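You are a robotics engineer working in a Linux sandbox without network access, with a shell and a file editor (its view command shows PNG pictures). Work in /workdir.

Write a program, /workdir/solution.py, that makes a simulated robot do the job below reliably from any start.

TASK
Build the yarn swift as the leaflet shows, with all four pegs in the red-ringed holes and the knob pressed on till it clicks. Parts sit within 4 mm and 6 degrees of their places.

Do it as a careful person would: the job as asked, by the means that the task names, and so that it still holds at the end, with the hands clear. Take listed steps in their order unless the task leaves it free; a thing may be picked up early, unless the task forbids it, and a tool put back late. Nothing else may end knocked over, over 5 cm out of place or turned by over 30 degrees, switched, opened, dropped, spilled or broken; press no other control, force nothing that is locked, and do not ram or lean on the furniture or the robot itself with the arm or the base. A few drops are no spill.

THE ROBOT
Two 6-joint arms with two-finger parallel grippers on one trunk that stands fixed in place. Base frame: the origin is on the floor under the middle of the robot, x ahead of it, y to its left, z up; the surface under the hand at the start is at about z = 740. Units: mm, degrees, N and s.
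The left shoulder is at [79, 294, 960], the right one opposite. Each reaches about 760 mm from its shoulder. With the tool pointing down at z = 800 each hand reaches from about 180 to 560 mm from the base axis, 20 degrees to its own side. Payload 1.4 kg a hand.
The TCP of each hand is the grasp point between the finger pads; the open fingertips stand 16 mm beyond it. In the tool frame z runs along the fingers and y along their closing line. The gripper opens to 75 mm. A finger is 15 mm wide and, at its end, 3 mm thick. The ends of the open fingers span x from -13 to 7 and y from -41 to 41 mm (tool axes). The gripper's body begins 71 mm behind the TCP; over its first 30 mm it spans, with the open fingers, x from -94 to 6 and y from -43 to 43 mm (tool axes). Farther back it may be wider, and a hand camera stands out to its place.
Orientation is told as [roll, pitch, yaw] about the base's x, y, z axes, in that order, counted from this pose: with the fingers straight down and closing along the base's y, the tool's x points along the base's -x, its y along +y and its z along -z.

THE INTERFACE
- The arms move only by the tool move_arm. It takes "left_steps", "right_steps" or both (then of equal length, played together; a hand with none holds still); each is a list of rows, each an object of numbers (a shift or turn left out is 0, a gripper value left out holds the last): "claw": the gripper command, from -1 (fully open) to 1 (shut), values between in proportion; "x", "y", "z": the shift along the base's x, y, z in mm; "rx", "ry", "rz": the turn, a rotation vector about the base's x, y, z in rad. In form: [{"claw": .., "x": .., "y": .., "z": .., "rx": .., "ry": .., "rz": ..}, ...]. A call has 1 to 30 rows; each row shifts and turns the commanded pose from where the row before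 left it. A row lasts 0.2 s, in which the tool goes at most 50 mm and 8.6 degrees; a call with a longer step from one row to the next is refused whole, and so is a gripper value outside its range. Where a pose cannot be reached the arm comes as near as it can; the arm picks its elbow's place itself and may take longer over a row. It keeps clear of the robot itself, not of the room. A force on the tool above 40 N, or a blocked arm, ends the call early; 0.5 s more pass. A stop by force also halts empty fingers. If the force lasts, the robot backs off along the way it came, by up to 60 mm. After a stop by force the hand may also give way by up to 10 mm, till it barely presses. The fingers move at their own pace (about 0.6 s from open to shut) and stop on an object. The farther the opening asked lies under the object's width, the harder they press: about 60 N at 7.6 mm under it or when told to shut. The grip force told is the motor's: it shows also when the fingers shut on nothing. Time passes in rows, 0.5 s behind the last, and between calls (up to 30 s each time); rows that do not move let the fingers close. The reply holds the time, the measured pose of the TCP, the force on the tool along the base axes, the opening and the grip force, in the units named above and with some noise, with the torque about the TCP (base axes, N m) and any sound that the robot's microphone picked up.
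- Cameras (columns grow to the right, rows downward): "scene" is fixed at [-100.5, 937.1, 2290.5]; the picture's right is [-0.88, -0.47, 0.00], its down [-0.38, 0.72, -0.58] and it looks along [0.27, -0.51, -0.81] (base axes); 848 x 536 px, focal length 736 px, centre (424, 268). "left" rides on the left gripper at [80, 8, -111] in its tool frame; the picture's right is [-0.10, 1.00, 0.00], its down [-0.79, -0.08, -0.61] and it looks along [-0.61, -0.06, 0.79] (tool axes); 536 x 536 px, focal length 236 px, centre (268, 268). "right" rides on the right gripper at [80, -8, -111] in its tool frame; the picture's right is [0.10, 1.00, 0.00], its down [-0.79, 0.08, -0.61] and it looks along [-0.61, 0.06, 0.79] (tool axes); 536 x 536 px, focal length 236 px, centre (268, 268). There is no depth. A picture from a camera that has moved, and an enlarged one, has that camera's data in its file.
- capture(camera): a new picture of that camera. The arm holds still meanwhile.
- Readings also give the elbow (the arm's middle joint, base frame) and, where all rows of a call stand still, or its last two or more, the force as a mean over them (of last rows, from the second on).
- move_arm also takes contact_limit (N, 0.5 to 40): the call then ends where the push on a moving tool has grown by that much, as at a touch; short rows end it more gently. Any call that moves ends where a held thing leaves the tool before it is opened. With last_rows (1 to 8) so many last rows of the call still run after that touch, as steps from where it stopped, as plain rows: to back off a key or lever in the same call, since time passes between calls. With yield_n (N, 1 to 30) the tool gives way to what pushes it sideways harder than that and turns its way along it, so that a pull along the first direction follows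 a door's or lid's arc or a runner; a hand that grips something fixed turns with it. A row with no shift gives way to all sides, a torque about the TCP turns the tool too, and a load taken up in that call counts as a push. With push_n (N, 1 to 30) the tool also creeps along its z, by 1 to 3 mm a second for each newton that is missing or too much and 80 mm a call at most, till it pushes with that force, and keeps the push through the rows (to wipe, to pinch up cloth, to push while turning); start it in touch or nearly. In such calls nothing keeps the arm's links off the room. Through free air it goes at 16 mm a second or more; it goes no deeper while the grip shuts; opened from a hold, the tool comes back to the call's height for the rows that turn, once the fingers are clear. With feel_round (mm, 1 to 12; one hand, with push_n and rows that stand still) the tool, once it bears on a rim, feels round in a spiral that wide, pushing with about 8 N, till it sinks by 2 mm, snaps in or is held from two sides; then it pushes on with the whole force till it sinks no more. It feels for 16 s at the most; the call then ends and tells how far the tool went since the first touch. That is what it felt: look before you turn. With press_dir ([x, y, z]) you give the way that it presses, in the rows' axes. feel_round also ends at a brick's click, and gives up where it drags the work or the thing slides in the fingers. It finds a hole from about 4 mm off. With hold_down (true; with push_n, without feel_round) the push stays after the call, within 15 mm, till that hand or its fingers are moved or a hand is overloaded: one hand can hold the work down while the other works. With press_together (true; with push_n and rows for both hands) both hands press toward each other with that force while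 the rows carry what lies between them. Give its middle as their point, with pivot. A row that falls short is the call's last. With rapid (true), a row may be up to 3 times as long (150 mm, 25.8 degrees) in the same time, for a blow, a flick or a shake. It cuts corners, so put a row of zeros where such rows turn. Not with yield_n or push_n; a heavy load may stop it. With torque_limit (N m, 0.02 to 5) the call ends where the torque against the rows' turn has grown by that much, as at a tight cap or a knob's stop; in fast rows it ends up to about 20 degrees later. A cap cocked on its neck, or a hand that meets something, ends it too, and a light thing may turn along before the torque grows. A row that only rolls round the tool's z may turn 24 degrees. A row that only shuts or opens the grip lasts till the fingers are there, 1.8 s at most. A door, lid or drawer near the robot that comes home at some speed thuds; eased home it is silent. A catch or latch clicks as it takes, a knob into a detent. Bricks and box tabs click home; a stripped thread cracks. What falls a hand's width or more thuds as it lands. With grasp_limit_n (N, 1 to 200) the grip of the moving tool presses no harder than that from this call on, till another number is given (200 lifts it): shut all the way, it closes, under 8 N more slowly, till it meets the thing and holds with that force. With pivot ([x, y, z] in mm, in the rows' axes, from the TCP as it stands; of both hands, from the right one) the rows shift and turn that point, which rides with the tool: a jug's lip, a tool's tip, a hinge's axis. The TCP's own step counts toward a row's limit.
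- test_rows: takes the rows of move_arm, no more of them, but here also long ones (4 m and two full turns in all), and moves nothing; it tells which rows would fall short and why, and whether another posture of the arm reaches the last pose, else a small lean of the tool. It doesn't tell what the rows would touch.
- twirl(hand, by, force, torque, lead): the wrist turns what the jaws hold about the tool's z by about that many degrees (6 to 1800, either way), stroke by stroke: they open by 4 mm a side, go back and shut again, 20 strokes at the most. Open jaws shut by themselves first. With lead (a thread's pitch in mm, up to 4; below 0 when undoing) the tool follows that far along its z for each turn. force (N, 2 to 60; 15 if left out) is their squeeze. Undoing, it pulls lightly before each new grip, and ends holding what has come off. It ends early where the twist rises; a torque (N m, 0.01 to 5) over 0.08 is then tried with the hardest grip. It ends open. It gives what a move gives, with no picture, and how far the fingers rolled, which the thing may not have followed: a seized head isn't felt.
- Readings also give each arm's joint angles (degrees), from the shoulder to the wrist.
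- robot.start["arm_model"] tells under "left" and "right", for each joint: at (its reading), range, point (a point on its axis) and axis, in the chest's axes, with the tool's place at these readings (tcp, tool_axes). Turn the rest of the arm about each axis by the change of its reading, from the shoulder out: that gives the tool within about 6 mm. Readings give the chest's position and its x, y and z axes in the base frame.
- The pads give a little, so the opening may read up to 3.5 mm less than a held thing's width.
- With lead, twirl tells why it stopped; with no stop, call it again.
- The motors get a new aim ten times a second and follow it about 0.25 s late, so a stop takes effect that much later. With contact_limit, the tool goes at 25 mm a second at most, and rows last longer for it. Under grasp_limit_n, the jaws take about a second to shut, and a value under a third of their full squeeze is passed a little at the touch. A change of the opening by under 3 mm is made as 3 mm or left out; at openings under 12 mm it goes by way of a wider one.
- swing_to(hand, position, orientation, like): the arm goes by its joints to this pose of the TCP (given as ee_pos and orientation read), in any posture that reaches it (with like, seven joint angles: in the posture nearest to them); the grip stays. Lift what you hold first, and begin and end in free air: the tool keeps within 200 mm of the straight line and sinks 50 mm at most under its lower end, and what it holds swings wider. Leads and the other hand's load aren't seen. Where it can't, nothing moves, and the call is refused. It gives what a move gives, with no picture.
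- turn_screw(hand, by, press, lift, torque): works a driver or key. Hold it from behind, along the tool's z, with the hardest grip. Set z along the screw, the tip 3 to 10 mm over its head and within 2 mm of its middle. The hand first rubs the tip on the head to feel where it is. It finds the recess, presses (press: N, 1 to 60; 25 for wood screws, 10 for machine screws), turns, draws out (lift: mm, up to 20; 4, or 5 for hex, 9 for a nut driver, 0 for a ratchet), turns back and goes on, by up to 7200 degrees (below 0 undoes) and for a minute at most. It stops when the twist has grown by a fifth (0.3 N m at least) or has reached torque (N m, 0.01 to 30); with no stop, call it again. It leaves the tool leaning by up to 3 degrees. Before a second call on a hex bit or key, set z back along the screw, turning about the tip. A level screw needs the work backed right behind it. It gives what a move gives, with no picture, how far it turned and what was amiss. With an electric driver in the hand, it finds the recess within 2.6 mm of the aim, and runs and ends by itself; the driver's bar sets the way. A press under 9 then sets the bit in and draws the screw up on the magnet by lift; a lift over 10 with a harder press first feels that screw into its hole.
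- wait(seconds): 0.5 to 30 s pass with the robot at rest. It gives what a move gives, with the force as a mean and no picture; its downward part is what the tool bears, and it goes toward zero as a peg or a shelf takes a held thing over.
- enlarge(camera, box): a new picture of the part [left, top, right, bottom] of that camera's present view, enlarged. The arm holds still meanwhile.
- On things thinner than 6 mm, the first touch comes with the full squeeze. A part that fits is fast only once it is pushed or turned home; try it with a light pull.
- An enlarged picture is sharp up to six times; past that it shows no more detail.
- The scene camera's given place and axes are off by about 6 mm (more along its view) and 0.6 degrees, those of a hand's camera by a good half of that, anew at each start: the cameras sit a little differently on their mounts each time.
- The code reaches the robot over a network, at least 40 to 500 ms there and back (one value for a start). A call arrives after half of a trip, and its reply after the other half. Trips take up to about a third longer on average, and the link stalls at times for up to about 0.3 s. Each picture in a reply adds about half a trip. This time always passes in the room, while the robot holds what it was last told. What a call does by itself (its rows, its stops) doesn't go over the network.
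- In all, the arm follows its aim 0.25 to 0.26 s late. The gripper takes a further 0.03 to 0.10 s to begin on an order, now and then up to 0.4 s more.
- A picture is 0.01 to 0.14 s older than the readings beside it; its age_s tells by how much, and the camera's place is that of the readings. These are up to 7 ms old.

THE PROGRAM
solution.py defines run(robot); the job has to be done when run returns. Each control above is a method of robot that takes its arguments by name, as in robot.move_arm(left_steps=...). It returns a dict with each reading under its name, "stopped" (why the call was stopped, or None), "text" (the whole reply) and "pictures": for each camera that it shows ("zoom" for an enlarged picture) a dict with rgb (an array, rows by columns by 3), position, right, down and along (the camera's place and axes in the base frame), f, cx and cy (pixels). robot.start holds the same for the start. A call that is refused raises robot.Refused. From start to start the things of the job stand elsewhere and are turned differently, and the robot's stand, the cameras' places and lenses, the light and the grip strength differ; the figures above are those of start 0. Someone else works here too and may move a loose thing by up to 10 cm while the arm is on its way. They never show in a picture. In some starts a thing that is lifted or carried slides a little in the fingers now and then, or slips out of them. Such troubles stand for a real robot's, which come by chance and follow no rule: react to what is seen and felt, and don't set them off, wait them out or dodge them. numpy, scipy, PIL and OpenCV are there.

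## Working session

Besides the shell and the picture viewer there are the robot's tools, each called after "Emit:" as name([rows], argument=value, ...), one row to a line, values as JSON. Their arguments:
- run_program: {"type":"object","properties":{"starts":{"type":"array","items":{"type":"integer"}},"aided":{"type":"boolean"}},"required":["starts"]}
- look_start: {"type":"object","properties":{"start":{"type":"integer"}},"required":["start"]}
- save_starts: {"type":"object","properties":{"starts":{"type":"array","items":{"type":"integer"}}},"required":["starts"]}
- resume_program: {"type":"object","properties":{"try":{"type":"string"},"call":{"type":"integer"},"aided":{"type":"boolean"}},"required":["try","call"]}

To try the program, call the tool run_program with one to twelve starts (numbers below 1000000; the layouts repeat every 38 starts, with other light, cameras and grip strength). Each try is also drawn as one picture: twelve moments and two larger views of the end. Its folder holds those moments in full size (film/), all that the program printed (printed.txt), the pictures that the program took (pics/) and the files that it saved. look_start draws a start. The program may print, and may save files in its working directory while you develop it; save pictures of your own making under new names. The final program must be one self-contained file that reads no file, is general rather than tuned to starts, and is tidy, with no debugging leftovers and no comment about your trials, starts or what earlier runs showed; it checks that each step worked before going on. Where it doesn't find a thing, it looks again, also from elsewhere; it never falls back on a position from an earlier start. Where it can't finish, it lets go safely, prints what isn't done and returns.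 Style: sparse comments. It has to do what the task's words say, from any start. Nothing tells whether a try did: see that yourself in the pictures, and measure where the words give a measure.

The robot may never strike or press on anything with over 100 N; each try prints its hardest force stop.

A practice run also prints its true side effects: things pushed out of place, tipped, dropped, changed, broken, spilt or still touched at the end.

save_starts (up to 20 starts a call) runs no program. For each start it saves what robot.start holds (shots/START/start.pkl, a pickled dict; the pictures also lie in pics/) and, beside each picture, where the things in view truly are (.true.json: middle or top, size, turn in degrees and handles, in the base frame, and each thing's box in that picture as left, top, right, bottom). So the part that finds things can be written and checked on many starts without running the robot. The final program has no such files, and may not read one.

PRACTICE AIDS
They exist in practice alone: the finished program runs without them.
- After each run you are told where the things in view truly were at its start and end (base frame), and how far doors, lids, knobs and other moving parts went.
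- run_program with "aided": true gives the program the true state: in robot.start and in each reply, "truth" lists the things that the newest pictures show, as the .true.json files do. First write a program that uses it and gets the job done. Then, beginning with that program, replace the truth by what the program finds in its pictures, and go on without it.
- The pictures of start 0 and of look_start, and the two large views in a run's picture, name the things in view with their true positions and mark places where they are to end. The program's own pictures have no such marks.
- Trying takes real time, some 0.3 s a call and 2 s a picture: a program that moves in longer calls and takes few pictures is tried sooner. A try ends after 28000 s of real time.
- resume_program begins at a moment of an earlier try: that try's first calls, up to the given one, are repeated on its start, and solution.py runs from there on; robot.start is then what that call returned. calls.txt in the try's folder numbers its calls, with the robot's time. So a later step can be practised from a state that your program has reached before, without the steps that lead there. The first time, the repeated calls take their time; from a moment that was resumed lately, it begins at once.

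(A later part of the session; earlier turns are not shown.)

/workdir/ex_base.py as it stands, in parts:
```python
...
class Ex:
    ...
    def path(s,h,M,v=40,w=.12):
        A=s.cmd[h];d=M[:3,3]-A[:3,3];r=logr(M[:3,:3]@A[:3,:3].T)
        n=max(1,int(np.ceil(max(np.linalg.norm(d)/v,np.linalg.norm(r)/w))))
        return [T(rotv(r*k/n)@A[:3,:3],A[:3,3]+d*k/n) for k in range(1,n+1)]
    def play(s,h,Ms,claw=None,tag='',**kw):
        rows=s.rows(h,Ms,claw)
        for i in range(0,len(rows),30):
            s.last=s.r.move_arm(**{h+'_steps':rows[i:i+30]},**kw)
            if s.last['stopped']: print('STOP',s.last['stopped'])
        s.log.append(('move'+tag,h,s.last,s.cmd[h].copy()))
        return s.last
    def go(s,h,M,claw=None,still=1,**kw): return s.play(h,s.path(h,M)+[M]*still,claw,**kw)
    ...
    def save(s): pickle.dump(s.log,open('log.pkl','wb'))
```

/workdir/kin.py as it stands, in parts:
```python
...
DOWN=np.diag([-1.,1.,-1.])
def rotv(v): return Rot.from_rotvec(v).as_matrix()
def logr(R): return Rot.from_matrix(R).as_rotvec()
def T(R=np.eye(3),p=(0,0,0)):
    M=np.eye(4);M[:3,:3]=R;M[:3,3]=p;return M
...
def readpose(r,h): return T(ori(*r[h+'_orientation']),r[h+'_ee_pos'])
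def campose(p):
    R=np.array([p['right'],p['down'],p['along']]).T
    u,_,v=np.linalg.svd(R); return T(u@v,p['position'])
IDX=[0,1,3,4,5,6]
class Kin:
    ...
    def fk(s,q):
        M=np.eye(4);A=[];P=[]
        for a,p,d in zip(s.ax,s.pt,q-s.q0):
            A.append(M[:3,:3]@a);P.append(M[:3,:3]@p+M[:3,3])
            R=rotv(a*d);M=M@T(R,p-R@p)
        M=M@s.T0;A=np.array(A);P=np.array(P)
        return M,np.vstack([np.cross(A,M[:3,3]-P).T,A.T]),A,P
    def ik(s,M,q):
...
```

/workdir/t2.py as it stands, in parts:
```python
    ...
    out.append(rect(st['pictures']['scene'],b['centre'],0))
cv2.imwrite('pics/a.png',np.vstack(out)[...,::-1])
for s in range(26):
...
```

```bash
cd /workdir; cat > grid.py <<'E'
import cv2
def blue_mask(rgb):
    a=rgb.astype('f4')+4
    return (a[...,2]>1.27*a[...,0])&(a[...,1]>1.07*a[...,0])&(a[...,2]>1.08*a[...,1])&(a[...,2]<1.75*a[...,1])
def samp(img,uv):
    sh=uv.shape[:-1];p=(uv.reshape(-1,2)-.5).astype('f4');n=len(p)
    m=-n%256;p=np.vstack([p,np.zeros((m,2),'f4')]).reshape(-1,256,2)
    o=cv2.remap(img,p[...,0],p[...,1],cv2.INTER_LINEAR,borderMode=cv2.BORDER_REPLICATE)
    return o.reshape((-1,)+img.shape[2:])[:n].reshape(sh+img.shape[2:])
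def ridges(p,dist):
    rgb=p['rgb'];sg=float(np.clip(.35*p['f']/dist,1.0,3))
    a=rgb.astype('f4');g=np.log(a[...,0]*.5+a[...,1]*.5+8)
    g=cv2.GaussianBlur(g,(0,0),sg)
    k=dict(ddepth=-1,ksize=3)
    gx=cv2.Sobel(g,dx=1,dy=0,scale=1/8,**k);gy=cv2.Sobel(g,dx=0,dy=1,scale=1/8,**k)
    xx=cv2.Sobel(g,dx=2,dy=0,scale=1/4,**k);yy=cv2.Sobel(g,dx=0,dy=2,scale=1/4,**k);xy=cv2.Sobel(g,dx=1,dy=1,scale=1/4,**k)
    s=2*sg;bx,by,bxy=[cv2.GaussianBlur(m,(0,0),sg*.7) for m in(xx,yy,xy)]
    ang=.5*np.arctan2(-2*bxy,by-bx);nx,ny=np.cos(ang),np.sin(ang)
    lam=xx*nx*nx+2*xy*nx*ny+yy*ny*ny
    t=-(gx*nx+gy*ny)/np.minimum(lam,-1e-9)
    blue=blue_mask(cv2.GaussianBlur(rgb,(0,0),sg*1.5))
    if blue.sum()<200: return np.zeros((0,2)),np.zeros((0,2)),np.zeros(0)
    noise=1.48*np.median(np.abs(lam[blue]))
    ok=(np.abs(t)<.55)&(-lam>max(2.2*noise,.004/sg**2))&blue
    v,u=np.nonzero(ok);n=np.c_[nx[ok],ny[ok]];uv=np.c_[u,v]+.5+n*t[ok][:,None]
    d=3*sg+.5;bl=blue.astype('f4')
    c,l,r=samp(g,uv),samp(g,uv+n*d),samp(g,uv-n*d)
    h=c-np.maximum(l,r)
    good=(samp(bl,uv+n*(d+1))>.9)&(samp(bl,uv-n*(d+1))>.9)&(h>.01)&(np.abs(l-r)<h+.01)&(uv.min(1)>d)&(uv[:,0]<rgb.shape[1]-d)&(uv[:,1]<rgb.shape[0]-d)
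    return uv[good],n[good],h[good]
def rays(p,uv): return np.c_[(uv[:,0]-p['cx'])/p['f'],(uv[:,1]-p['cy'])/p['f'],np.ones(len(uv))]
def onplane(C,d,z=0):
    w=d@C[:3,:3].T;t=(z-C[2,3])/np.minimum(w[:,2],-1e-3);return C[:3,3]+w*t[:,None],t
def project(p,C,X):
    c=(X-C[:3,3])@C[:3,:3];z=np.maximum(c[...,2:],1)
    return c[...,:2]/z*p['f']+[p['cx'],p['cy']]
OFF=np.array([25.,0.])
def fit_grid(p,C,wide=True):
    C=C.copy();uv,n,h=ridges(p,C[2,3]/max(.5,-C[2,2]))
    if len(uv)<40: return None
    d=rays(p,uv);X,t=onplane(C,d);X2,_=onplane(C,rays(p,uv+np.c_[-n[:,1],n[:,0]]));dx=np.abs(X2-X)[:,:2]
    fam=dx.argmin(1);keep=(dx.min(1)<.45*dx.max(1))&(t<max(600,2.2*C[2,3]))
    d,fam,h,uv,n=d[keep],fam[keep],h[keep],uv[keep],n[keep];w0=np.minimum(h/np.median(h),1.5)
    if len(d)<40: return None
    i=np.arange(len(d))
    if wide:
        sub=np.random.default_rng(0).permutation(len(d))[:700];best=(-1,)
        g=np.radians(np.arange(-7.5,7.6,2.5));W=np.array(np.meshgrid(g,g,g)).reshape(3,-1).T
        Rs=Rot.from_rotvec(W).as_matrix()@C[:3,:3];w=np.einsum('kij,nj->kni',Rs,d[sub])
        s=np.where(fam[sub]==0,w[...,0],w[...,1])/np.maximum(-w[...,2],.05)
        for dz in(-14,-7,0,7,14):
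            e=np.exp(2j*np.pi*s*(C[2,3]+dz)/50)*w0[sub];S=np.stack([e[:,fam[sub]==k].sum(1) for k in(0,1)],1)
            sc=np.abs(S).sum(1);k=sc.argmax()
            if sc[k]>best[0]: best=(sc[k],Rs[k],dz,S[k])
        C[:3,:3]=best[1];C[2,3]+=best[2]
        C[:2,3]+=(OFF-np.angle(best[3])*50/2/np.pi-C[:2,3]+25)%50-25
    for sc in([8,8,5,5,3,3] if wide else [])+[2,2,1,1,.6,.4,.3,.3,.3]:
        X,t=onplane(C,d);w=d@C[:3,:3].T
        r=(X[i,fam]-OFF[fam]+25)%50-25
        G=np.eye(3)[fam];G[:,2]=-w[i,fam]/w[:,2]
        J=np.c_[G,np.cross(X-C[:3,3],G)]
        px=np.linalg.norm(G,axis=1)*t/p['f'];sig=np.hypot(.3*px,.04)
        wt=w0/(1+(r/np.maximum(sc,1.5*sig))**2)**2/sig**2/8
        H=J.T@(J*wt[:,None]);x=-np.linalg.solve(H+np.diag([.02]*3+[300]*3),J.T@(wt*r))
        C[:3,3]+=x[:3];C[:3,:3]=rotv(x[3:])@C[:3,:3]
    inl=np.abs(r)<np.maximum(.4,2.5*sig)
    return dict(C=C,H=H,n=int(inl.sum()),frac=inl.mean(),rms=np.sqrt(np.mean((r/px)[inl]**2)),uv=uv,inl=inl,X=X,r=r,fam=fam)
E
cat > t3.py <<'E'
exec(open('kin.py').read());exec(open('grid.py').read())
import pickle,time,sys
res={}
for s in (0,1,2,10):
    log=pickle.load(open(f'runs/006_start{s}/log.pkl','rb'))
    b=[t for t in log[0][2]['truth'] if 'board' in t['name']][0]
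    B=T(rotv([0,0,np.radians(b['yaw']+90)]),b['centre'][:2]+[746]);out=[]
    for k,(tag,h,r,cmd) in enumerate(log):
        if tag!='pic': lc=cmd;continue
        p=r['pic'];C0=np.linalg.inv(B)@campose(p);t0=time.time()
        f=fit_grid(p,C0)
        if f is None: print(s,k,'none');continue
        C=f['C'];sd=np.sqrt(np.diag(np.linalg.inv(f['H'])))
        if s==0 or f['frac']<.5: print(s,k,h[0],int(p['f']),f['n'],round(f['frac'],2),round(f['rms'],2),np.round(C[:3,3]-C0[:3,3],1),np.round(np.degrees(logr(C[:3,:3]@C0[:3,:3].T)),2),np.round(sd[:3],2),round(time.time()-t0,2))
        out.append(dict(k=k,h=h,r={a:b for a,b in r.items() if a not in('pic','pictures')},C=C,C0=C0,H=f['H'],f=p['f'],cmd=lc,frac=f['frac']))
    res[s]=(B,{a:b for a,b in log[0][2].items() if a!='pictures'},out)
pickle.dump(res,open('cal.pkl','wb'))
E
python3 t3.py
```

```text
0 4 l 235 1288 0.9 0.27 [ 1.4 -4.8 -2.8] [-3.28  1.93  1.44] [0.11 0.11 0.13] 0.14
0 5 l 471 1400 0.89 0.27 [ 1.6 -4.6 -2.8] [-3.31  1.94  1.37] [0.08 0.1  0.12] 0.12
0 7 l 235 2247 0.94 0.21 [-0.4  1.9 -1. ] [-1.58  2.75  1.45] [0.11 0.07 0.09] 0.12
0 8 l 471 2613 0.93 0.26 [-0.2  2.2 -1.1] [-1.59  2.76  1.46] [0.08 0.08 0.08] 0.13
0 10 l 235 1922 0.92 0.21 [ 4.  -1.9  1.9] [-1.99  1.69  1.73] [0.13 0.11 0.08] 0.12
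0 11 l 471 1618 0.88 0.25 [ 3.9 -1.6  2.9] [-2.05  1.81  1.68] [0.15 0.11 0.13] 0.12
0 13 l 235 3474 0.97 0.22 [2.8 2.2 1.7] [0.35 1.88 2.32] [0.15 0.1  0.07] 0.13
0 14 l 471 4255 0.96 0.31 [2.6 2.1 1.8] [0.39 1.87 2.31] [0.06 0.08 0.04] 0.13
0 16 l 235 1646 0.94 0.23 [ 5.1 -1.5  1.3] [-2.06  1.32  2.51] [0.26 0.21 0.11] 0.13
0 17 l 471 2251 0.9 0.2 [ 5.5 -1.1  1.6] [-2.14  1.4   2.47] [0.1  0.17 0.08] 0.12
0 19 l 235 3598 0.92 0.24 [3.8 2.5 0.1] [0.14 1.88 1.85] [0.14 0.13 0.1 ] 0.13
0 20 l 471 3881 0.92 0.25 [4.1 2.8 0.7] [0.1  1.99 1.83] [0.08 0.11 0.1 ] 0.13
0 22 l 235 3225 0.94 0.22 [2.6 0.4 1.4] [-1.21  1.68  2.63] [0.15 0.1  0.06] 0.13
0 23 l 471 3305 0.9 0.26 [2.6 0.5 1. ] [-1.26  1.64  2.6 ] [0.08 0.08 0.07] 0.13
0 25 l 235 2695 0.95 0.21 [9.2 2.6 1.3] [-0.21  2.14  2.54] [0.11 0.11 0.05] 0.13
0 26 l 471 2514 0.91 0.28 [9.8 2.9 1.9] [-0.31  2.33  2.52] [0.11 0.1  0.08] 0.12
0 28 l 235 3351 0.96 0.29 [ 3.2  4.1 -1. ] [-0.55  2.27  1.68] [0.1  0.1  0.09] 0.13
0 29 l 471 3034 0.91 0.28 [ 3.2  4.1 -1. ] [-0.54  2.26  1.67] [0.07 0.11 0.09] 0.13
0 31 l 235 3656 0.95 0.24 [2.6 4.  1.1] [0.04 2.36 2.19] [0.16 0.13 0.08] 0.13
0 32 l 471 4325 0.96 0.28 [2.7 4.2 1. ] [-0.01  2.37  2.18] [0.07 0.09 0.07] 0.13
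0 34 l 235 1555 0.91 0.25 [ 3.  -1.8 -0.3] [-2.21  1.76  1.65] [0.11 0.11 0.1 ] 0.12
0 35 l 471 978 0.84 0.3 [ 2.8 -1.3  0.6] [-2.35  1.91  1.63] [0.22 0.11 0.15] 0.12
0 37 l 235 1876 0.95 0.21 [-2.1  0.4 -4.8] [-1.9   3.02  1.86] [0.1  0.13 0.1 ] 0.12
0 38 l 471 3149 0.97 0.22 [-1.9  1.1 -5. ] [-1.99  3.03  1.82] [0.06 0.04 0.08] 0.13
0 40 l 235 2916 0.96 0.2 [ 0.2  4.  -0.4] [-1.07  1.82  2.54] [0.18 0.11 0.06] 0.13
0 41 l 471 3435 0.93 0.27 [ 0.2  3.9 -0.5] [-1.06  1.82  2.57] [0.09 0.07 0.06] 0.13
0 43 l 235 2541 0.93 0.23 [-1.1  3.1 -1.6] [-1.36  2.32  2.56] [0.18 0.13 0.08] 0.12
0 44 l 471 2778 0.89 0.21 [-1.   3.  -1.6] [-1.35  2.34  2.57] [0.09 0.08 0.07] 0.13
0 46 l 235 2748 0.96 0.21 [-2.   5.7 -1.4] [-0.42  3.05  2.11] [0.1  0.12 0.07] 0.12
0 47 l 471 4825 0.97 0.23 [-2.   5.6 -1.1] [-0.34  3.09  2.11] [0.07 0.04 0.06] 0.14
0 49 l 235 1958 0.94 0.23 [-2.8  5.2 -5.6] [-1.45  2.87  2.41] [0.12 0.17 0.09] 0.13
0 50 l 471 3358 0.96 0.22 [-2.7  5.7 -5.7] [-1.53  2.87  2.37] [0.06 0.04 0.08] 0.13
0 55 r 235 2665 0.94 0.23 [-1.2  6.9 -1.3] [ 2.   -1.81 -1.06] [0.14 0.19 0.14] 0.12
0 56 r 471 2928 0.88 0.21 [-1.1  6.5 -0.8] [ 2.11 -1.75 -1.02] [0.08 0.09 0.09] 0.13
0 58 r 235 3076 0.95 0.24 [-11.    2.4  -5.4] [ 1.22 -2.02 -0.87] [0.2  0.13 0.09] 0.13
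0 59 r 471 3464 0.93 0.21 [-10.4   2.3  -5.3] [ 1.25 -2.03 -0.85] [0.13 0.09 0.08] 0.13
0 61 r 235 1709 0.91 0.25 [-6.6  3.1 -5.9] [ 0.68 -2.58 -0.68] [0.23 0.23 0.17] 0.12
0 62 r 471 1149 0.76 0.25 [-6.3  2.3 -6. ] [ 0.84 -2.55 -0.64] [0.13 0.27 0.14] 0.12
0 64 r 235 2715 0.93 0.23 [-6.4  4.4 -5.5] [ 0.47 -2.78 -1.11] [0.24 0.24 0.14] 0.13
0 65 r 471 2888 0.85 0.25 [-6.3  3.5 -5.7] [ 0.63 -2.75 -1.11] [0.1  0.18 0.07] 0.13
0 67 r 235 2355 0.91 0.24 [-2.6  3.4 -2.3] [ 1.27 -2.19 -1.06] [0.22 0.24 0.11] 0.12
0 68 r 471 2224 0.85 0.23 [-2.7  4.  -2.3] [ 1.17 -2.21 -1.07] [0.1  0.14 0.1 ] 0.12
0 70 r 235 2643 0.94 0.24 [-9.   3.6 -4.1] [ 1.57 -1.59 -0.84] [0.17 0.13 0.13] 0.12
0 71 r 471 3030 0.87 0.21 [-8.8  3.5 -4.6] [ 1.63 -1.61 -0.8 ] [0.09 0.11 0.11] 0.13
0 73 r 235 3317 0.96 0.25 [-7.4  5.2 -4.8] [ 1.44 -1.93 -1.23] [0.21 0.14 0.1 ] 0.13
0 74 r 471 4845 0.89 0.29 [-7.7  4.9 -5. ] [ 1.51 -1.99 -1.24] [0.07 0.1  0.06] 0.13
0 76 r 235 1563 0.9 0.23 [-5.4  3.9 -4.4] [ 1.23 -2.11 -0.97] [0.25 0.26 0.14] 0.12
0 77 r 471 2000 0.91 0.23 [-6.1  3.5 -5.1] [ 1.28 -2.31 -0.91] [0.15 0.19 0.13] 0.12
0 79 r 235 2767 0.95 0.24 [-10.   -1.5  -4.4] [ 1.01 -1.85 -1.16] [0.17 0.12 0.08] 0.12
0 80 r 471 3490 0.91 0.21 [-10.1  -1.7  -4.5] [ 1.02 -1.88 -1.14] [0.1  0.07 0.08] 0.13
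0 82 r 235 3176 0.95 0.24 [-2.7  7.2 -0.7] [ 1.88 -1.44 -1.05] [0.21 0.17 0.14] 0.12
0 83 r 471 4617 0.9 0.24 [-2.5  6.9 -0.5] [ 1.96 -1.42 -1.07] [0.07 0.09 0.08] 0.13
0 85 r 235 3064 0.96 0.23 [-12.3   0.9  -5.4] [ 1.36 -1.96 -0.97] [0.18 0.15 0.07] 0.13
0 86 r 471 4382 0.9 0.22 [-11.9   0.7  -5.5] [ 1.42 -1.91 -0.92] [0.09 0.06 0.06] 0.13
0 88 r 235 2570 0.93 0.25 [-11.2  -4.3  -2.4] [ 0.77 -2.2  -1.15] [0.17 0.14 0.11] 0.12
0 89 r 471 3795 0.92 0.26 [-10.7  -4.9  -2.3] [ 0.8  -2.12 -1.13] [0.1  0.06 0.07] 0.13
0 91 r 235 1415 0.93 0.25 [-5.7  3.8 -3.3] [ 1.49 -1.99 -0.45] [0.2  0.23 0.16] 0.12
0 92 r 471 1439 0.94 0.25 [-5.8  3.3 -3.1] [ 1.54 -1.99 -0.44] [0.16 0.32 0.22] 0.12
0 94 r 235 2914 0.95 0.23 [-11.5   0.   -5.5] [ 1.54 -1.68 -1.18] [0.21 0.15 0.1 ] 0.13
0 95 r 471 4249 0.88 0.22 [-11.7   0.3  -5.6] [ 1.52 -1.68 -1.2 ] [0.1  0.07 0.08] 0.14
0 97 r 235 2219 0.94 0.23 [39.1  1.2 -7.7] [ 0.68 -2.92 -1.3 ] [0.3  0.16 0.16] 0.13
0 98 r 471 2415 0.85 0.22 [-10.8   0.9  -7.7] [ 0.75 -2.93 -1.28] [0.12 0.19 0.1 ] 0.13
0 100 r 235 1686 0.95 0.22 [-11.6  -1.5  -4.9] [ 0.77 -2.29 -1.13] [0.27 0.2  0.24] 0.12
0 101 r 471 3802 0.9 0.24 [-11.1  -1.5  -4.6] [ 0.74 -2.23 -1.11] [0.07 0.06 0.07] 0.13
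```

```bash
cd /workdir; cat > t4.py <<'E'
exec(open('kin.py').read())
import pickle
from scipy.optimize import least_squares
np.set_printoptions(precision=2,suppress=True,linewidth=170)
res=pickle.load(open('cal.pkl','rb'))
def tau(K,q):
    M,J,A,P=K.fk(q)
    pts=[(2,(P[1]+P[2])/2,1.2),(3,(P[2]+P[3])/2,1.0),(4,(P[3]+P[4])/2,.45),(5,P[5],.4),(6,(M@[-40,0,-105,1])[:3],.8)]
    t=np.zeros(6)
    for n,x,m in pts:
        t[:n]+=np.einsum('ij,ij->i',A[:n],np.cross(x-P[:n],[0,0,-9.81*m]))/1000
    return t
for s,(B,st,out) in res.items():
  for h in('left','right'):
    K=Kin(st,h);D=[o for o in out if o['h']==h and o['f']>300 and np.linalg.norm(o['C'][:3,3]-o['C0'][:3,3])<25]
    fe=[];mounts=[]
    for o in D:
        q=np.radians(np.array(o['r'][h+'_joint angles'])[IDX]);M=readpose(o['r'],h)
        fe.append(np.linalg.norm(K.fk(q)[0][:3,3]-M[:3,3]))
        mounts.append(np.linalg.inv(M)@B@o['C0'])
    mo=np.mean(mounts,0);u,_,v=np.linalg.svd(mo[:3,:3]);mo[:3,:3]=u@v
    if s==0: print(np.round(mo,4).tolist())
    for o in D:
        q=np.radians(np.array(o['r'][h+'_joint angles'])[IDX])
        o['q']=K.ik(B@o['C0']@np.linalg.inv(mo),q)[0];o['t']=tau(K,o['q']);o['e']=K.ik(o['cmd'],q)[0]-o['q']
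    print(s,h,'fk err',np.mean(fe).round(2))
    for mode in(0,1,2,3):
        def f(x,raw=False):
            Bi=np.linalg.inv(B@T(rotv(np.radians(x[12:15])),x[15:18]));m=mo@T(rotv(np.radians(x[6:9])),x[9:12]);r=[]
            for o in D:
                q=o['q']+np.radians(x[:6]+(mode>0)*x[18:24]*o['t']+(mode>1)*x[24:30]*np.tanh(o['e']/.002)+(mode>2)*x[30:36]*np.tanh(o['t']/.1))
                C=Bi@K.fk(q)[0]@m
                w=logr(C[:3,:3]@o['C'][:3,:3].T);dp=((C-o['C'])@np.linalg.inv(mo)[:,3])[:3]
                r.append(np.r_[dp,np.degrees(w)*(1 if raw else 3)])
            if raw: return np.array(r)
            return np.r_[np.ravel(r),.3*x/np.r_[[3]*6,[.4]*3,[3]*3,[.1,.1,.5],[2,2,1],[1]*6,[1]*12]]
        x=least_squares(f,np.zeros(36)).x;r=f(x,True)
        print(' ',mode,'rms',r.std(0),'off',x[:6],*(['mount',x[6:12],'\n      comp',x[18:24],'dir',x[24:30],'gsign',x[30:],'B',x[12:18]] if mode==3 else []))
    if s==0: print('   e',np.degrees([o['e'] for o in D[:8]]))
E
python3 t4.py
```

```text
[[-0.0976, -0.7869, -0.6093, 80.6557], [0.9952, -0.077, -0.06, 7.639], [0.0003, -0.6123, 0.7906, -110.5844], [0.0, 0.0, 0.0, 1.0]]
0 left fk err 0.47
  0 rms [0.57 0.99 0.54 0.16 0.19 0.15] off [-1.17  0.39  0.36  1.89 -1.26  2.14]
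  1 rms [0.54 0.92 0.47 0.13 0.14 0.15] off [-1.16 -0.28 -0.1   2.23 -1.18  2.08]
  2 rms [0.27 0.38 0.32 0.11 0.09 0.07] off [-1.16 -0.51  0.11  2.43 -1.19  2.06]
  3 rms [0.22 0.34 0.32 0.11 0.08 0.07] off [-1.17 -0.41  0.42  2.31 -1.19  2.09] mount [-0.28 -0.12 -0.12 -0.56 -1.9   0.43] 
      comp [-0.    0.07 -0.08  0.38 -0.64 -0.  ] dir [-0.16 -0.07 -0.01 -0.09 -0.1  -0.07] gsign [-0.   -0.05  0.05  0.14  0.21 -0.03] B [ 0.08  0.45  0.96 -7.47  2.63 -0.81]
   e [[-0.14  1.08  0.45 -0.93 -0.61 -0.44]
 [ 0.03  0.9  -1.08  1.06  0.29  0.27]
 [-0.35  0.97 -1.13  0.7   0.33  0.42]
 [-0.1   1.21 -0.87  0.7  -0.47 -0.35]
 [ 0.15 -0.68 -0.87  0.71 -0.05 -0.26]
 [-0.2   0.71 -0.42  0.24  0.58  0.54]
 [-0.    1.25 -1.24  0.98 -0.46 -0.44]
 [ 0.19 -1.91  0.73 -0.49 -0.61  0.64]]
[[0.098, -0.7869, -0.6093, 79.7004], [0.9952, 0.0778, 0.0597, -8.4019], [0.0004, -0.6122, 0.7907, -111.0721], [0.0, 0.0, 0.0, 1.0]]
0 right fk err 0.41
  0 rms [0.36 0.69 0.41 0.14 0.2  0.12] off [ 0.07  0.18  0.18 -2.18 -0.88  1.05]
  1 rms [0.31 0.67 0.26 0.13 0.12 0.12] off [ 0.07 -0.57  0.07 -1.78 -0.81  1.04]
  2 rms [0.24 0.4  0.26 0.08 0.08 0.05] off [ 0.19 -0.34 -0.42 -1.68 -0.88  1.  ]
  3 rms [0.21 0.37 0.24 0.08 0.06 0.05] off [ 0.19 -0.31 -0.54 -1.73 -0.88  0.98] mount [-0.19  0.08 -0.07  3.24 -3.11  0.04] 
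      comp [ 0.    0.04  0.07  0.26 -0.22  0.01] dir [-0.14 -0.01 -0.01 -0.04 -0.13 -0.04] gsign [ 0.   -0.03 -0.06  0.12  0.18  0.09] B [-0.03  0.37  0.36  6.21  4.06 -0.35]
   e [[ 0.32  0.87 -1.08  0.85  0.75  0.76]
 [-0.21  1.55 -1.36  0.81 -0.6  -0.32]
 [-0.11 -1.12  1.01 -1.13  0.34  0.68]
 [ 0.14  1.07 -0.54  0.06 -0.59  0.53]
 [ 0.34 -1.11  0.67 -0.67  0.83  0.8 ]
 [ 0.45  0.16  0.29 -0.94 -0.42 -0.35]
 [ 0.32  1.45 -1.22  0.6  -0.66  0.52]
 [ 0.33 -0.14 -1.43 -0.7   0.5  -0.26]]
1 left fk err 0.36
  0 rms [0.59 0.75 0.49 0.15 0.16 0.12] off [ 0.84 -0.13  0.86 -1.35  2.3  -1.93]
  1 rms [0.46 0.76 0.4  0.11 0.14 0.12] off [ 0.87 -0.97  0.64 -0.93  2.38 -1.96]
  2 rms [0.41 0.64 0.28 0.1  0.12 0.11] off [ 0.88 -0.86  0.28 -0.76  2.4  -2.01]
  3 rms [0.3  0.54 0.3  0.1  0.1  0.1 ] off [ 0.87 -0.7   0.71 -0.95  2.42 -1.97] mount [ 0.12 -0.22 -0.09 -0.42  0.76  7.93] 
      comp [ 0.    0.07 -0.08  0.21 -1.92  0.  ] dir [-0.1  -0.04  0.03 -0.02 -0.06 -0.06] gsign [-0.   -0.08  0.08  0.22  0.41  0.04] B [ 0.06  0.43 -0.27 -1.65  1.92 -1.81]
1 right fk err 0.31
  0 rms [0.51 0.91 0.42 0.2  0.21 0.16] off [-0.85  0.46  0.18  2.68 -0.46 -2.48]
  1 rms [0.37 0.85 0.29 0.21 0.12 0.16] off [-0.84 -0.25 -0.46  3.1  -0.4  -2.49]
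  2 rms [0.23 0.39 0.25 0.18 0.12 0.07] off [-0.81 -0.01 -0.42  2.99 -0.54 -2.52]
  3 rms [0.17 0.4  0.26 0.18 0.1  0.07] off [-0.78  0.08 -0.39  2.74 -0.53 -2.5 ] mount [-0.26 -0.12 -0.17  0.52 -0.82 -1.99] 
      comp [ 0.    0.04  0.07  0.24  0.08 -0.  ] dir [-0.16 -0.04 -0.   -0.02 -0.24 -0.02] gsign [-0.    0.01 -0.04  0.14 -0.2  -0.01] B [-0.01  0.8  -0.63 -8.8  -6.21  0.36]
2 left fk err 0.3
  0 rms [0.48 0.5  0.46 0.14 0.15 0.14] off [ 0.75 -0.2   0.62 -4.68 -1.15 -2.13]
  1 rms [0.36 0.53 0.37 0.08 0.11 0.14] off [ 0.77 -1.08  0.55 -4.16 -1.06 -2.18]
  2 rms [0.28 0.36 0.33 0.07 0.1  0.11] off [ 0.82 -0.95  0.32 -4.02 -1.06 -2.23]
  3 rms [0.26 0.32 0.32 0.07 0.08 0.1 ] off [ 0.82 -0.8   0.44 -4.15 -1.04 -2.21] mount [ 0.37 -0.01  0.04  0.1   2.68 -6.06] 
      comp [ 0.    0.07 -0.06  0.39 -0.55  0.  ] dir [-0.09 -0.02 -0.02 -0.02 -0.02 -0.01] gsign [ 0.   -0.09  0.05  0.1   0.3   0.03] B [-0.08  0.02 -1.1   8.87 -6.26 -1.65]
2 right fk err 0.33
  0 rms [0.56 0.59 0.41 0.14 0.18 0.13] off [-0.19  0.42  0.51  0.28  0.75 -0.42]
  1 rms [0.45 0.54 0.4  0.12 0.12 0.12] off [-0.12 -0.2   0.36  0.99  0.82 -0.42]
  2 rms [0.28 0.54 0.34 0.11 0.08 0.11] off [-0.12 -0.16  0.05  1.1   0.76 -0.43]
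  3 rms [0.25 0.52 0.34 0.11 0.08 0.11] off [-0.12 -0.13  0.06  1.05  0.74 -0.43] mount [ 0.    0.18  0.18 -0.91 -0.66 -4.92] 
      comp [ 0.    0.06 -0.04  0.52 -0.21  0.  ] dir [-0.06 -0.05 -0.   -0.06 -0.08 -0.01] gsign [-0.   -0.01  0.01  0.06  0.21  0.03] B [-0.02  0.86 -0.3  -5.09 -3.26  0.5 ]
10 left fk err 0.36
  0 rms [0.53 0.62 0.33 0.18 0.17 0.11] off [-1.25  0.23  0.94 -0.28 -1.86  1.65]
  1 rms [0.41 0.67 0.3  0.15 0.11 0.11] off [-1.23 -0.29  0.51  0.06 -1.78  1.61]
  2 rms [0.37 0.42 0.24 0.14 0.1  0.09] off [-1.32 -0.33  0.27  0.19 -1.74  1.55]
  3 rms [0.29 0.32 0.24 0.14 0.07 0.07] off [-1.31 -0.19  0.68 -0.02 -1.72  1.59] mount [-0.03  0.01  0.01 -0.67  1.71  6.72] 
      comp [ 0.    0.05 -0.02  0.18 -1.75 -0.  ] dir [-0.16 -0.03  0.02 -0.02 -0.03 -0.06] gsign [-0.   -0.02  0.08  0.19  0.43 -0.03] B [-0.26  0.69  0.76 -2.35  0.08 -2.19]
10 right fk err 0.37
  0 rms [0.6  0.73 0.38 0.12 0.17 0.16] off [-0.93  0.27  0.57  0.59 -0.48  4.83]
  1 rms [0.49 0.69 0.28 0.12 0.11 0.16] off [-0.87 -0.39  0.02  1.29 -0.38  4.83]
  2 rms [0.33 0.51 0.22 0.08 0.06 0.11] off [-0.81 -0.29 -0.39  1.38 -0.45  4.8 ]
  3 rms [0.3  0.49 0.21 0.09 0.06 0.11] off [-0.81 -0.24 -0.31  1.31 -0.47  4.81] mount [ 0.04 -0.05 -0.06  2.55  1.17 -1.74] 
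      comp [-0.    0.06  0.05  0.31 -0.13  0.  ] dir [-0.15 -0.04  0.   -0.06 -0.1  -0.03] gsign [ 0.   -0.03 -0.03  0.08  0.19  0.02] B [-0.01  0.58 -0.66 -3.37 -0.98  0.33]
```

```bash
cd /workdir
cat > ex2.py <<'E'
def run(robot):
    e=Ex(robot);h='right';K=e.kin[h]
    e.go('left',T(DOWN,[250,480,980]))
    e.go(h,T(DOWN,[300,-250,970]))
    M=T(rotv([0,0,.5])@DOWN,[370,-20,890])
    e.go(h,M,still=2)
    q0=K.ik(M,e.q(h))[0]
    def now():
        return K.ik(readpose(e.last,h),e.q(h))[0]
    def play(qs,tag): e.play(h,[K.fk(q)[0] for q in qs],tag=tag)
    DB=np.radians([.3,1.2,1.2,.9,.6,.5])
    def dither():
        play([q0+DB*a*(-1)**i for i,a in enumerate(np.linspace(3,.6,14))]+[q0]*2,'dither')
    for j in range(6):
        u=np.eye(6)[j]*DB[j]
        dither()
        for a in(.8,1.1,1.4,1.7,2.0,2.3,2.6):
            for sg in(1,1,-1,-1):
                c=now();play([c+u*a*sg,c,c],f'pulse {j} {a*sg}')
        dither()
        for sg in(1,-1):
            c=now()
            for a in np.arange(.6,2.5,.1): play([c+u*a*sg],f'ramp {j} {a*sg:.1f}')
    for k in range(6):
        for d in(1,-1):
            A=M.copy();A[2,3]+=20*d;A[1,3]+=10*d
            e.go(h,A,still=0,tag='away');e.play(h,e.path(h,M,v=[25,5,2][k//2])+[M],tag=f'rep {d} {k//2}')
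    e.save()
E
cat kin.py ex_base.py ex2.py > solution.py
```

```text
(no output)
```

Emit:
run_program(starts=[1])

```text
start 1: the program crashed; ended at 8 s after 4 calls; force stops 0; side effects: none; picture: runs/007_start1/film.png
truly, at the start (base frame, mm): lower swift foot middle [533.0, 19.0, 758.0], turned -112.0 degrees; upper swift foot middle [382.0, 385.0, 758.0], turned -86.0 degrees; swift spindle middle [451.0, -280.0, 795.0], turned -90.0 degrees; swift riser middle [379.0, 173.0, 761.0], turned -113.0 degrees; bearing ring middle [248.0, 249.0, 750.0], turned 99.0 degrees; lower swift arm middle [301.0, 268.0, 755.0], turned -90.0 degrees; upper swift arm middle [287.0, -297.0, 755.0], turned 80.0 degrees; swift peg middle [451.0, -180.0, 805.0], turned -90.0 degrees; swift peg middle [451.0, -230.0, 805.0], turned -90.0 degrees; swift peg middle [451.0, -330.0, 805.0], turned -90.0 degrees; swift peg middle [451.0, -380.0, 805.0], turned -90.0 degrees; swift knob middle [487.0, 188.0, 757.0], turned 97.0 degrees; peg block middle [451.0, -280.0, 756.0], turned -90.0 degrees; blue project board middle [431.0, 30.0, 743.0], turned -90.0 degrees
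truly, at the end (base frame, mm): lower swift foot middle [533.0, 19.0, 758.0], turned -112.0 degrees; upper swift foot middle [382.0, 385.0, 758.0], turned -86.0 degrees; swift spindle middle [451.0, -280.0, 795.0], turned -90.0 degrees; swift riser middle [379.0, 173.0, 761.0], turned -113.0 degrees; bearing ring middle [248.0, 249.0, 750.0], turned 99.0 degrees; lower swift arm middle [301.0, 268.0, 755.0], turned -90.0 degrees; upper swift arm middle [287.0, -297.0, 755.0], turned 80.0 degrees; swift peg middle [451.0, -180.0, 805.0], turned -90.0 degrees; swift peg middle [451.0, -230.0, 805.0], turned -90.0 degrees; swift peg middle [451.0, -330.0, 805.0], turned -90.0 degrees; swift peg middle [451.0, -380.0, 805.0], turned -90.0 degrees; blue project board middle [431.0, 30.0, 743.0], turned -90.0 degrees; peg block middle [451.0, -280.0, 756.0], turned -90.0 degrees; swift leaflet middle [766.0, 55.0, 873.0], turned -88.0 degrees
Traceback (most recent call last):
  File "solution.py", line 87, in run
    dither()
    ~~~~~~^^
  File "solution.py", line 84, in dither
    play([q0+DB*a*(-1)**i for i,a in enumerate(np.linspace(3,.6,14))]+[q0]*2,'dither')
    ~~~~^^^^^^^^^^^^^^^^^^^^^^^^^^^^^^^^^^^^^^^^^^^^^^^^^^^^^^^^^^^^^^^^^^^^^^^^^^^^^^
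  File "solution.py", line 81, in play
    def play(qs,tag): e.play(h,[K.fk(q)[0] for q in qs],tag=tag)
                      ~~~~~~^^^^^^^^^^^^^^^^^^^^^^^^^^^^^^^^^^^^
  File "solution.py", line 61, in play
    s.last=s.r.move_arm(**{h+'_steps':rows[i:i+30]},**kw)
           ~~~~~~~~~~~~^^^^^^^^^^^^^^^^^^^^^^^^^^^^^^^^^^
Refused: row 1 steps farther than a row can; nothing moved
```

```bash
cd /workdir; cat > t5.py <<'E'
exec(open('kin.py').read())
import pickle,glob
np.set_printoptions(precision=2,suppress=True,linewidth=200)
log=pickle.load(open(sorted(glob.glob('runs/*/log.pkl'))[-1],'rb'));h='right';K=Kin(log[0][2],h)
prev=None;key=None;E=[];TT=[]
for tag,hh,r,cmd in log[3:]:
    q=np.radians(np.array(r[h+'_joint angles'])[IDX]);q=K.ik(readpose(r,h),q)[0];c=K.ik(cmd,q)[0]
    J=K.fk(q)[1];t=J[:3].T@np.array(r.get(h+'_mean force',r[h+'_contact_force']))/1000+J[3:].T@r[h+'_wrist_torque'];E.append(c-q);TT.append(t)
    w=tag[4:].split()
    if w and w[0] in('pulse','ramp'):
        j=int(w[1])
        if key!=(w[0],j): print('\n',w[0],j+1,end=': ');key=(w[0],j)
        print(f"{w[2]}:{np.degrees(q-prev)[j]:.2f}" if w[0]=='pulse' else f"{np.degrees(c-q)[j]:.2f}",end=' ')
    elif w and w[0]!='away': print('\n',w,np.degrees(c-q),np.array(r[h+'_ee_pos'])-cmd[:3,3],end='')
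    prev=q
E=np.array(E);TT=np.array(TT);print()
for j in range(6):
    p=np.polyfit(E[:,j],TT[:,j],1);print(j+1,'kp',p[0].round(1),'zero deg',np.degrees(-p[1]/p[0]).round(2),'noise deg',np.degrees(np.std(TT[:,j]-np.polyval(p,E[:,j]))/p[0]).round(2))
E
python3 t5.py
```

```text
Traceback (most recent call last):
  File "/workdir/t5.py", line 7, in <module>
    q=np.radians(np.array(r[h+'_joint angles'])[IDX]);q=K.ik(readpose(r,h),q)[0];c=K.ik(cmd,q)[0]
                                                                                   ~~~~^^^^^^^
  File "<string>", line 32, in ik
TypeError: 'NoneType' object is not subscriptable
```

```bash
cd /workdir; sed -i 's/np.linspace(3,.6,14)/np.linspace(2,.6,14)/' ex2.py; sed -i 's/^        for i in range(0,len(rows),30):/        kw.setdefault("rapid",any(np.linalg.norm([r[k] for k in "xyz"])>49 or np.linalg.norm([r[k] for k in("rx","ry","rz")])>.149 for r in rows))\n&/' ex_base.py; cat kin.py ex_base.py ex2.py > solution.py
```

```text
(no output)
```

Emit:
run_program(starts=[1])

```text
start 1: the program ran to its end; ended at 561 s after 435 calls; force stops 0; side effects: none; picture: runs/008_start1/film.png
truly, at the start (base frame, mm): lower swift foot middle [533.0, 19.0, 758.0], turned -112.0 degrees; upper swift foot middle [382.0, 385.0, 758.0], turned -86.0 degrees; swift spindle middle [451.0, -280.0, 795.0], turned -90.0 degrees; swift riser middle [379.0, 173.0, 761.0], turned -113.0 degrees; bearing ring middle [248.0, 249.0, 750.0], turned 99.0 degrees; lower swift arm middle [301.0, 268.0, 755.0], turned -90.0 degrees; upper swift arm middle [287.0, -297.0, 755.0], turned 80.0 degrees; swift peg middle [451.0, -180.0, 805.0], turned -90.0 degrees; swift peg middle [451.0, -230.0, 805.0],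 turned -90.0 degrees; swift peg middle [451.0, -330.0, 805.0], turned -90.0 degrees; swift peg middle [451.0, -380.0, 805.0], turned -90.0 degrees; swift knob middle [487.0, 188.0, 757.0], turned 97.0 degrees; peg block middle [451.0, -280.0, 756.0], turned -90.0 degrees; blue project board middle [431.0, 30.0, 743.0], turned -90.0 degrees
truly, at the end (base frame, mm): lower swift foot middle [533.0, 19.0, 758.0], turned -112.0 degrees; upper swift foot middle [382.0, 385.0, 758.0], turned -86.0 degrees; swift spindle middle [451.0, -280.0, 795.0], turned -90.0 degrees; swift riser middle [379.0, 173.0, 761.0], turned -113.0 degrees; bearing ring middle [248.0, 249.0, 750.0], turned 99.0 degrees; lower swift arm middle [301.0, 268.0, 755.0], turned -90.0 degrees; upper swift arm middle [287.0, -297.0, 755.0], turned 80.0 degrees; swift peg middle [451.0, -180.0, 805.0], turned -90.0 degrees; swift peg middle [451.0, -230.0, 805.0], turned -90.0 degrees; swift peg middle [451.0, -330.0, 805.0], turned -90.0 degrees; swift peg middle [451.0, -380.0, 805.0], turned -90.0 degrees; blue project board middle [431.0, 30.0, 743.0], turned -90.0 degrees; peg block middle [451.0, -280.0, 756.0], turned -90.0 degrees; swift leaflet middle [766.0, 55.0, 873.0], turned -88.0 degrees
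```

```bash
cd /workdir; python3 t5.py
```

```text
 ['dither'] [ 0.15 -0.37 -0.06 -0.18  0.03 -0.19] [-0.5 -1.6 -2.6]
 pulse 1: 0.8:-0.00 0.8:0.00 -0.8:-0.01 -0.8:0.02 1.1:-0.04 1.1:0.00 -1.1:0.01 -1.1:0.00 1.4:-0.06 1.4:0.04 -1.4:-0.01 -1.4:-0.01 1.7:-0.06 1.7:-0.02 -1.7:-0.03 -1.7:0.08 2.0:-0.01 2.0:0.09 -2.0:0.01 -2.0:-0.01 2.3:0.03 2.3:0.02 -2.3:-0.03 -2.3:-0.04 2.6:0.05 2.6:-0.08 -2.6:-0.01 -2.6:0.01 
 ['dither'] [ 0.05 -0.34 -0.28 -0.   -0.07 -0.2 ] [-1.  -1.4 -3.4]
 ramp 1: 0.20 0.22 0.20 0.23 0.27 0.29 0.29 0.31 0.32 0.35 0.36 0.39 0.40 0.43 0.44 0.46 0.47 0.49 0.51 -0.03 0.01 -0.01 -0.03 -0.06 -0.08 -0.11 -0.15 -0.14 -0.17 -0.20 -0.22 -0.22 -0.25 -0.23 -0.26 -0.27 -0.29 -0.29 
 ['dither'] [ 0.09 -0.19 -0.76  0.42 -0.09 -0.16] [-0.9 -1.8 -4.4]
 pulse 2: 0.8:0.05 0.8:-0.06 -0.8:0.03 -0.8:0.02 1.1:-0.08 1.1:0.02 -1.1:0.04 -1.1:-0.06 1.4:0.10 1.4:0.03 -1.4:0.04 -1.4:-0.04 1.7:-0.03 1.7:0.01 -1.7:0.01 -1.7:-0.02 2.0:0.00 2.0:-0.06 -2.0:0.00 -2.0:0.01 2.3:-0.07 2.3:0.05 -2.3:-0.16 -2.3:0.04 2.6:-0.05 2.6:0.41 -2.6:-0.33 -2.6:-0.44 
 ['dither'] [ 0.02  0.45 -0.36  0.09 -0.14 -0.13] [-0.2 -0.8  1.7]
 ramp 2: 0.62 0.75 0.87 0.89 0.98 1.14 1.31 1.44 1.49 1.55 1.64 1.76 1.32 1.37 1.33 1.46 1.44 1.48 1.60 -0.69 -0.80 -0.93 -1.02 -1.06 -1.14 -1.23 -1.39 -1.45 -1.50 -1.77 -1.84 -1.72 -1.77 -1.64 -1.70 -1.77 -1.70 -1.83 
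 ['dither'] [ 0.03  0.16  0.36 -0.37 -0.24 -0.22] [ 0.7 -0.4  2.7]
 pulse 3: 0.8:-0.02 0.8:0.12 -0.8:-0.12 -0.8:0.06 1.1:0.04 1.1:0.67 -1.1:-0.05 -1.1:0.05 1.4:1.03 1.4:0.15 -1.4:-0.07 -1.4:-0.04 1.7:0.63 1.7:0.62 -1.7:-0.07 -1.7:-0.11 2.0:0.84 2.0:0.40 -2.0:-0.73 -2.0:-0.48 2.3:0.57 2.3:1.28 -2.3:-0.48 -2.3:0.02 2.6:1.32 2.6:1.37 -2.6:-1.14 -2.6:-0.67 
 ['dither'] [ 0.03  0.12 -0.54  0.16 -0.25 -0.11] [-0.6 -1.7 -1.3]
 ramp 3: -0.21 -0.18 0.03 0.11 -0.34 -0.09 -0.11 -0.37 -0.15 -0.19 -0.10 0.07 -0.05 0.00 0.12 0.11 -0.09 0.07 -0.26 -0.76 -0.88 -0.89 -0.97 -0.98 -1.09 -1.05 -1.08 -0.93 -0.81 -0.85 -0.88 -0.63 -0.67 -0.77 -0.85 -0.97 -0.77 -0.99 
 ['dither'] [ 0.04  0.36 -0.88  0.46 -0.29 -0.11] [-0.5 -1.8 -1.1]
 pulse 4: 0.8:0.08 0.8:0.02 -0.8:-0.23 -0.8:-0.16 1.1:-0.07 1.1:-0.01 -1.1:-0.20 -1.1:-0.07 1.4:-0.04 1.4:-0.01 -1.4:-0.29 -1.4:-0.14 1.7:0.09 1.7:0.02 -1.7:-0.69 -1.7:-0.75 2.0:-0.06 2.0:0.09 -2.0:-0.52 -2.0:-0.29 2.3:0.14 2.3:-0.00 -2.3:-0.67 -2.3:-0.68 2.6:0.47 2.6:0.28 -2.6:-1.04 -2.6:-0.86 
 ['dither'] [ 0.16  0.36 -0.51  0.09 -0.29 -0.09] [ 0.2 -2.4  0.5]
 ramp 4: 0.40 0.46 0.66 0.43 0.52 0.61 0.63 0.83 0.72 0.80 0.89 0.85 0.96 0.95 1.01 1.12 0.79 0.86 0.95 -0.19 -0.12 -0.20 -0.29 -0.24 -0.16 -0.20 -0.29 -0.38 -0.33 -0.42 -0.24 -0.17 -0.40 -0.34 -0.20 -0.34 -0.38 0.12 
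 ['dither'] [-0.    0.49 -0.61  0.34 -0.36 -0.15] [ 0.1 -1.1  0.9]
 pulse 5: 0.8:0.08 0.8:0.05 -0.8:-0.12 -0.8:0.00 1.1:0.08 1.1:-0.06 -1.1:-0.00 -1.1:0.00 1.4:0.00 1.4:-0.00 -1.4:0.00 -1.4:-0.00 1.7:0.11 1.7:0.10 -1.7:-0.00 -1.7:0.00 2.0:0.17 2.0:0.20 -2.0:-0.00 -2.0:-0.02 2.3:0.19 2.3:0.12 -2.3:-0.02 -2.3:0.00 2.6:0.10 2.6:0.29 -2.6:-0.31 -2.6:-0.20 
 ['dither'] [ 0.03  0.6  -1.46  0.78 -0.39 -0.12] [-1.1 -2.6 -1.8]
 ramp 5: 0.25 0.31 0.37 0.45 0.51 0.35 0.32 0.38 0.44 0.50 0.56 0.62 0.46 0.42 0.58 0.54 0.60 0.45 0.51 -0.26 -0.32 -0.38 -0.42 -0.48 -0.50 -0.56 -0.60 -0.68 -0.74 -0.80 -0.45 -0.51 -0.57 -0.63 -0.69 -0.55 -0.49 -0.55 
 ['dither'] [ 0.06  0.71 -1.38  0.81 -0.34 -0.19] [-0.6 -2.2 -0.8]
 pulse 6: 0.8:0.05 0.8:0.03 -0.8:-0.01 -0.8:-0.02 1.1:-0.03 1.1:0.03 -1.1:-0.01 -1.1:0.01 1.4:0.02 1.4:-0.00 -1.4:0.01 -1.4:0.00 1.7:0.00 1.7:-0.00 -1.7:0.00 -1.7:-0.01 2.0:0.13 2.0:0.14 -2.0:-0.12 -2.0:0.02 2.3:0.10 2.3:0.08 -2.3:-0.00 -2.3:-0.03 2.6:0.20 2.6:0.13 -2.6:-0.09 -2.6:-0.19 
 ['dither'] [ 0.1   0.78 -2.01  0.85 -0.33 -0.25] [-2.4 -4.  -2.6]
 ramp 6: 0.17 0.23 0.25 0.31 0.36 0.36 0.46 0.51 0.52 0.56 0.62 0.66 0.29 0.21 0.26 0.31 0.37 0.40 0.45 -0.22 -0.26 -0.32 -0.36 -0.43 -0.48 -0.48 -0.54 -0.58 -0.63 -0.68 -0.74 -0.70 -0.75 -0.79 -0.84 -0.94 -0.67 -0.71 
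 ['rep', '1', '0'] [-0.28  0.07 -1.07  0.21 -0.33 -0.52] [-3.8 -1.4 -3.6]
 ['rep', '-1', '0'] [ 0.27  0.44 -2.86  1.95 -0.31  0.32] [-1.2 -5.1 -8.9]
 ['rep', '1', '0'] [-0.22  0.07 -0.55  0.09 -0.32 -0.47] [-2.1 -0.5 -1.6]
 ['rep', '-1', '0'] [ 0.25  0.18 -2.53  1.75 -0.39  0.3 ] [-0.9 -4.9 -9.3]
 ['rep', '1', '1'] [-0.23 -0.28 -0.24 -0.08 -0.38 -0.48] [-1.9 -0.4 -2.8]
 ['rep', '-1', '1'] [ 0.33 -0.2  -2.35  1.26 -0.34  0.39] [ -1.9  -6.5 -10.9]
 ['rep', '1', '1'] [-0.07 -0.78 -0.48  0.05 -0.35 -0.31] [-2.  -2.1 -7.2]
 ['rep', '-1', '1'] [ 0.25  0.31 -2.41  1.31 -0.35  0.31] [-1.8 -5.6 -7.6]
 ['rep', '1', '2'] [-0.28  0.23 -0.05  0.05 -0.36 -0.62] [-0.7  1.3  1.3]
 ['rep', '-1', '2'] [ 0.29  0.33 -2.23  1.11 -0.35  0.34] [-1.6 -5.8 -6.7]
 ['rep', '1', '2'] [-0.17 -0.86  0.4  -0.23 -0.36 -0.41] [-0.5  0.2 -4.4]
 ['rep', '-1', '2'] [ 0.24  0.22 -1.99  1.09 -0.37  0.29] [-1.2 -5.  -6.6]
1 kp -12.8 zero deg 0.01 noise deg -1.0
2 kp 4.6 zero deg 1.6 noise deg 6.39
3 kp -32.2 zero deg -0.86 noise deg -1.49
4 kp 18.3 zero deg 0.97 noise deg 2.07
5 kp -4.2 zero deg -0.14 noise deg -1.31
6 kp -5.4 zero deg 0.08 noise deg -0.47
```

```bash
cd /workdir; cat > t6.py <<'E'
exec(open('t5.py').read().replace("print(","(lambda *a,**k:0)("))
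Q=np.array([K.ik(readpose(r,h),np.radians(np.array(r[h+'_joint angles'])[IDX]))[0] for _,_,r,_ in log[3:]])
import cv2
def plot(series,out,W=1500,H=230):
    ims=[]
    for name,ys in series:
        im=np.full((H,W,3),255,np.uint8);lo=min(np.min(y) for y in ys);hi=max(np.max(y) for y in ys)
        f=lambda y:H-8-(y-lo)/(hi-lo+1e-9)*(H-16)
        cv2.line(im,(0,int(f(0))),(W,int(f(0))),(200,200,200));cv2.line(im,(0,0),(W,0),(0,0,0))
        for y,c in zip(ys,[(255,0,0),(0,0,255),(0,160,0),(0,0,0)]):
            cv2.polylines(im,[np.c_[np.linspace(0,W,len(y)),f(np.array(y))].astype('i4')],False,c,1,cv2.LINE_AA)
        cv2.putText(im,f'{name} [{lo:.2f},{hi:.2f}]',(5,15),0,.5,(0,0,0));ims.append(im)
    cv2.imwrite(out,np.vstack(ims))
kp=[80,80,80,40,10,10]
plot([(f'j{j+1} blue c-q, red -tau/kp, green q',[np.degrees(E[:,j]),np.degrees(-TT[:,j]/kp[j]),np.degrees(Q[:,j]-Q[0,j])]) for j in range(6)],'pics/a.png')
E
python3 t6.py
```

```text
(no output)
```

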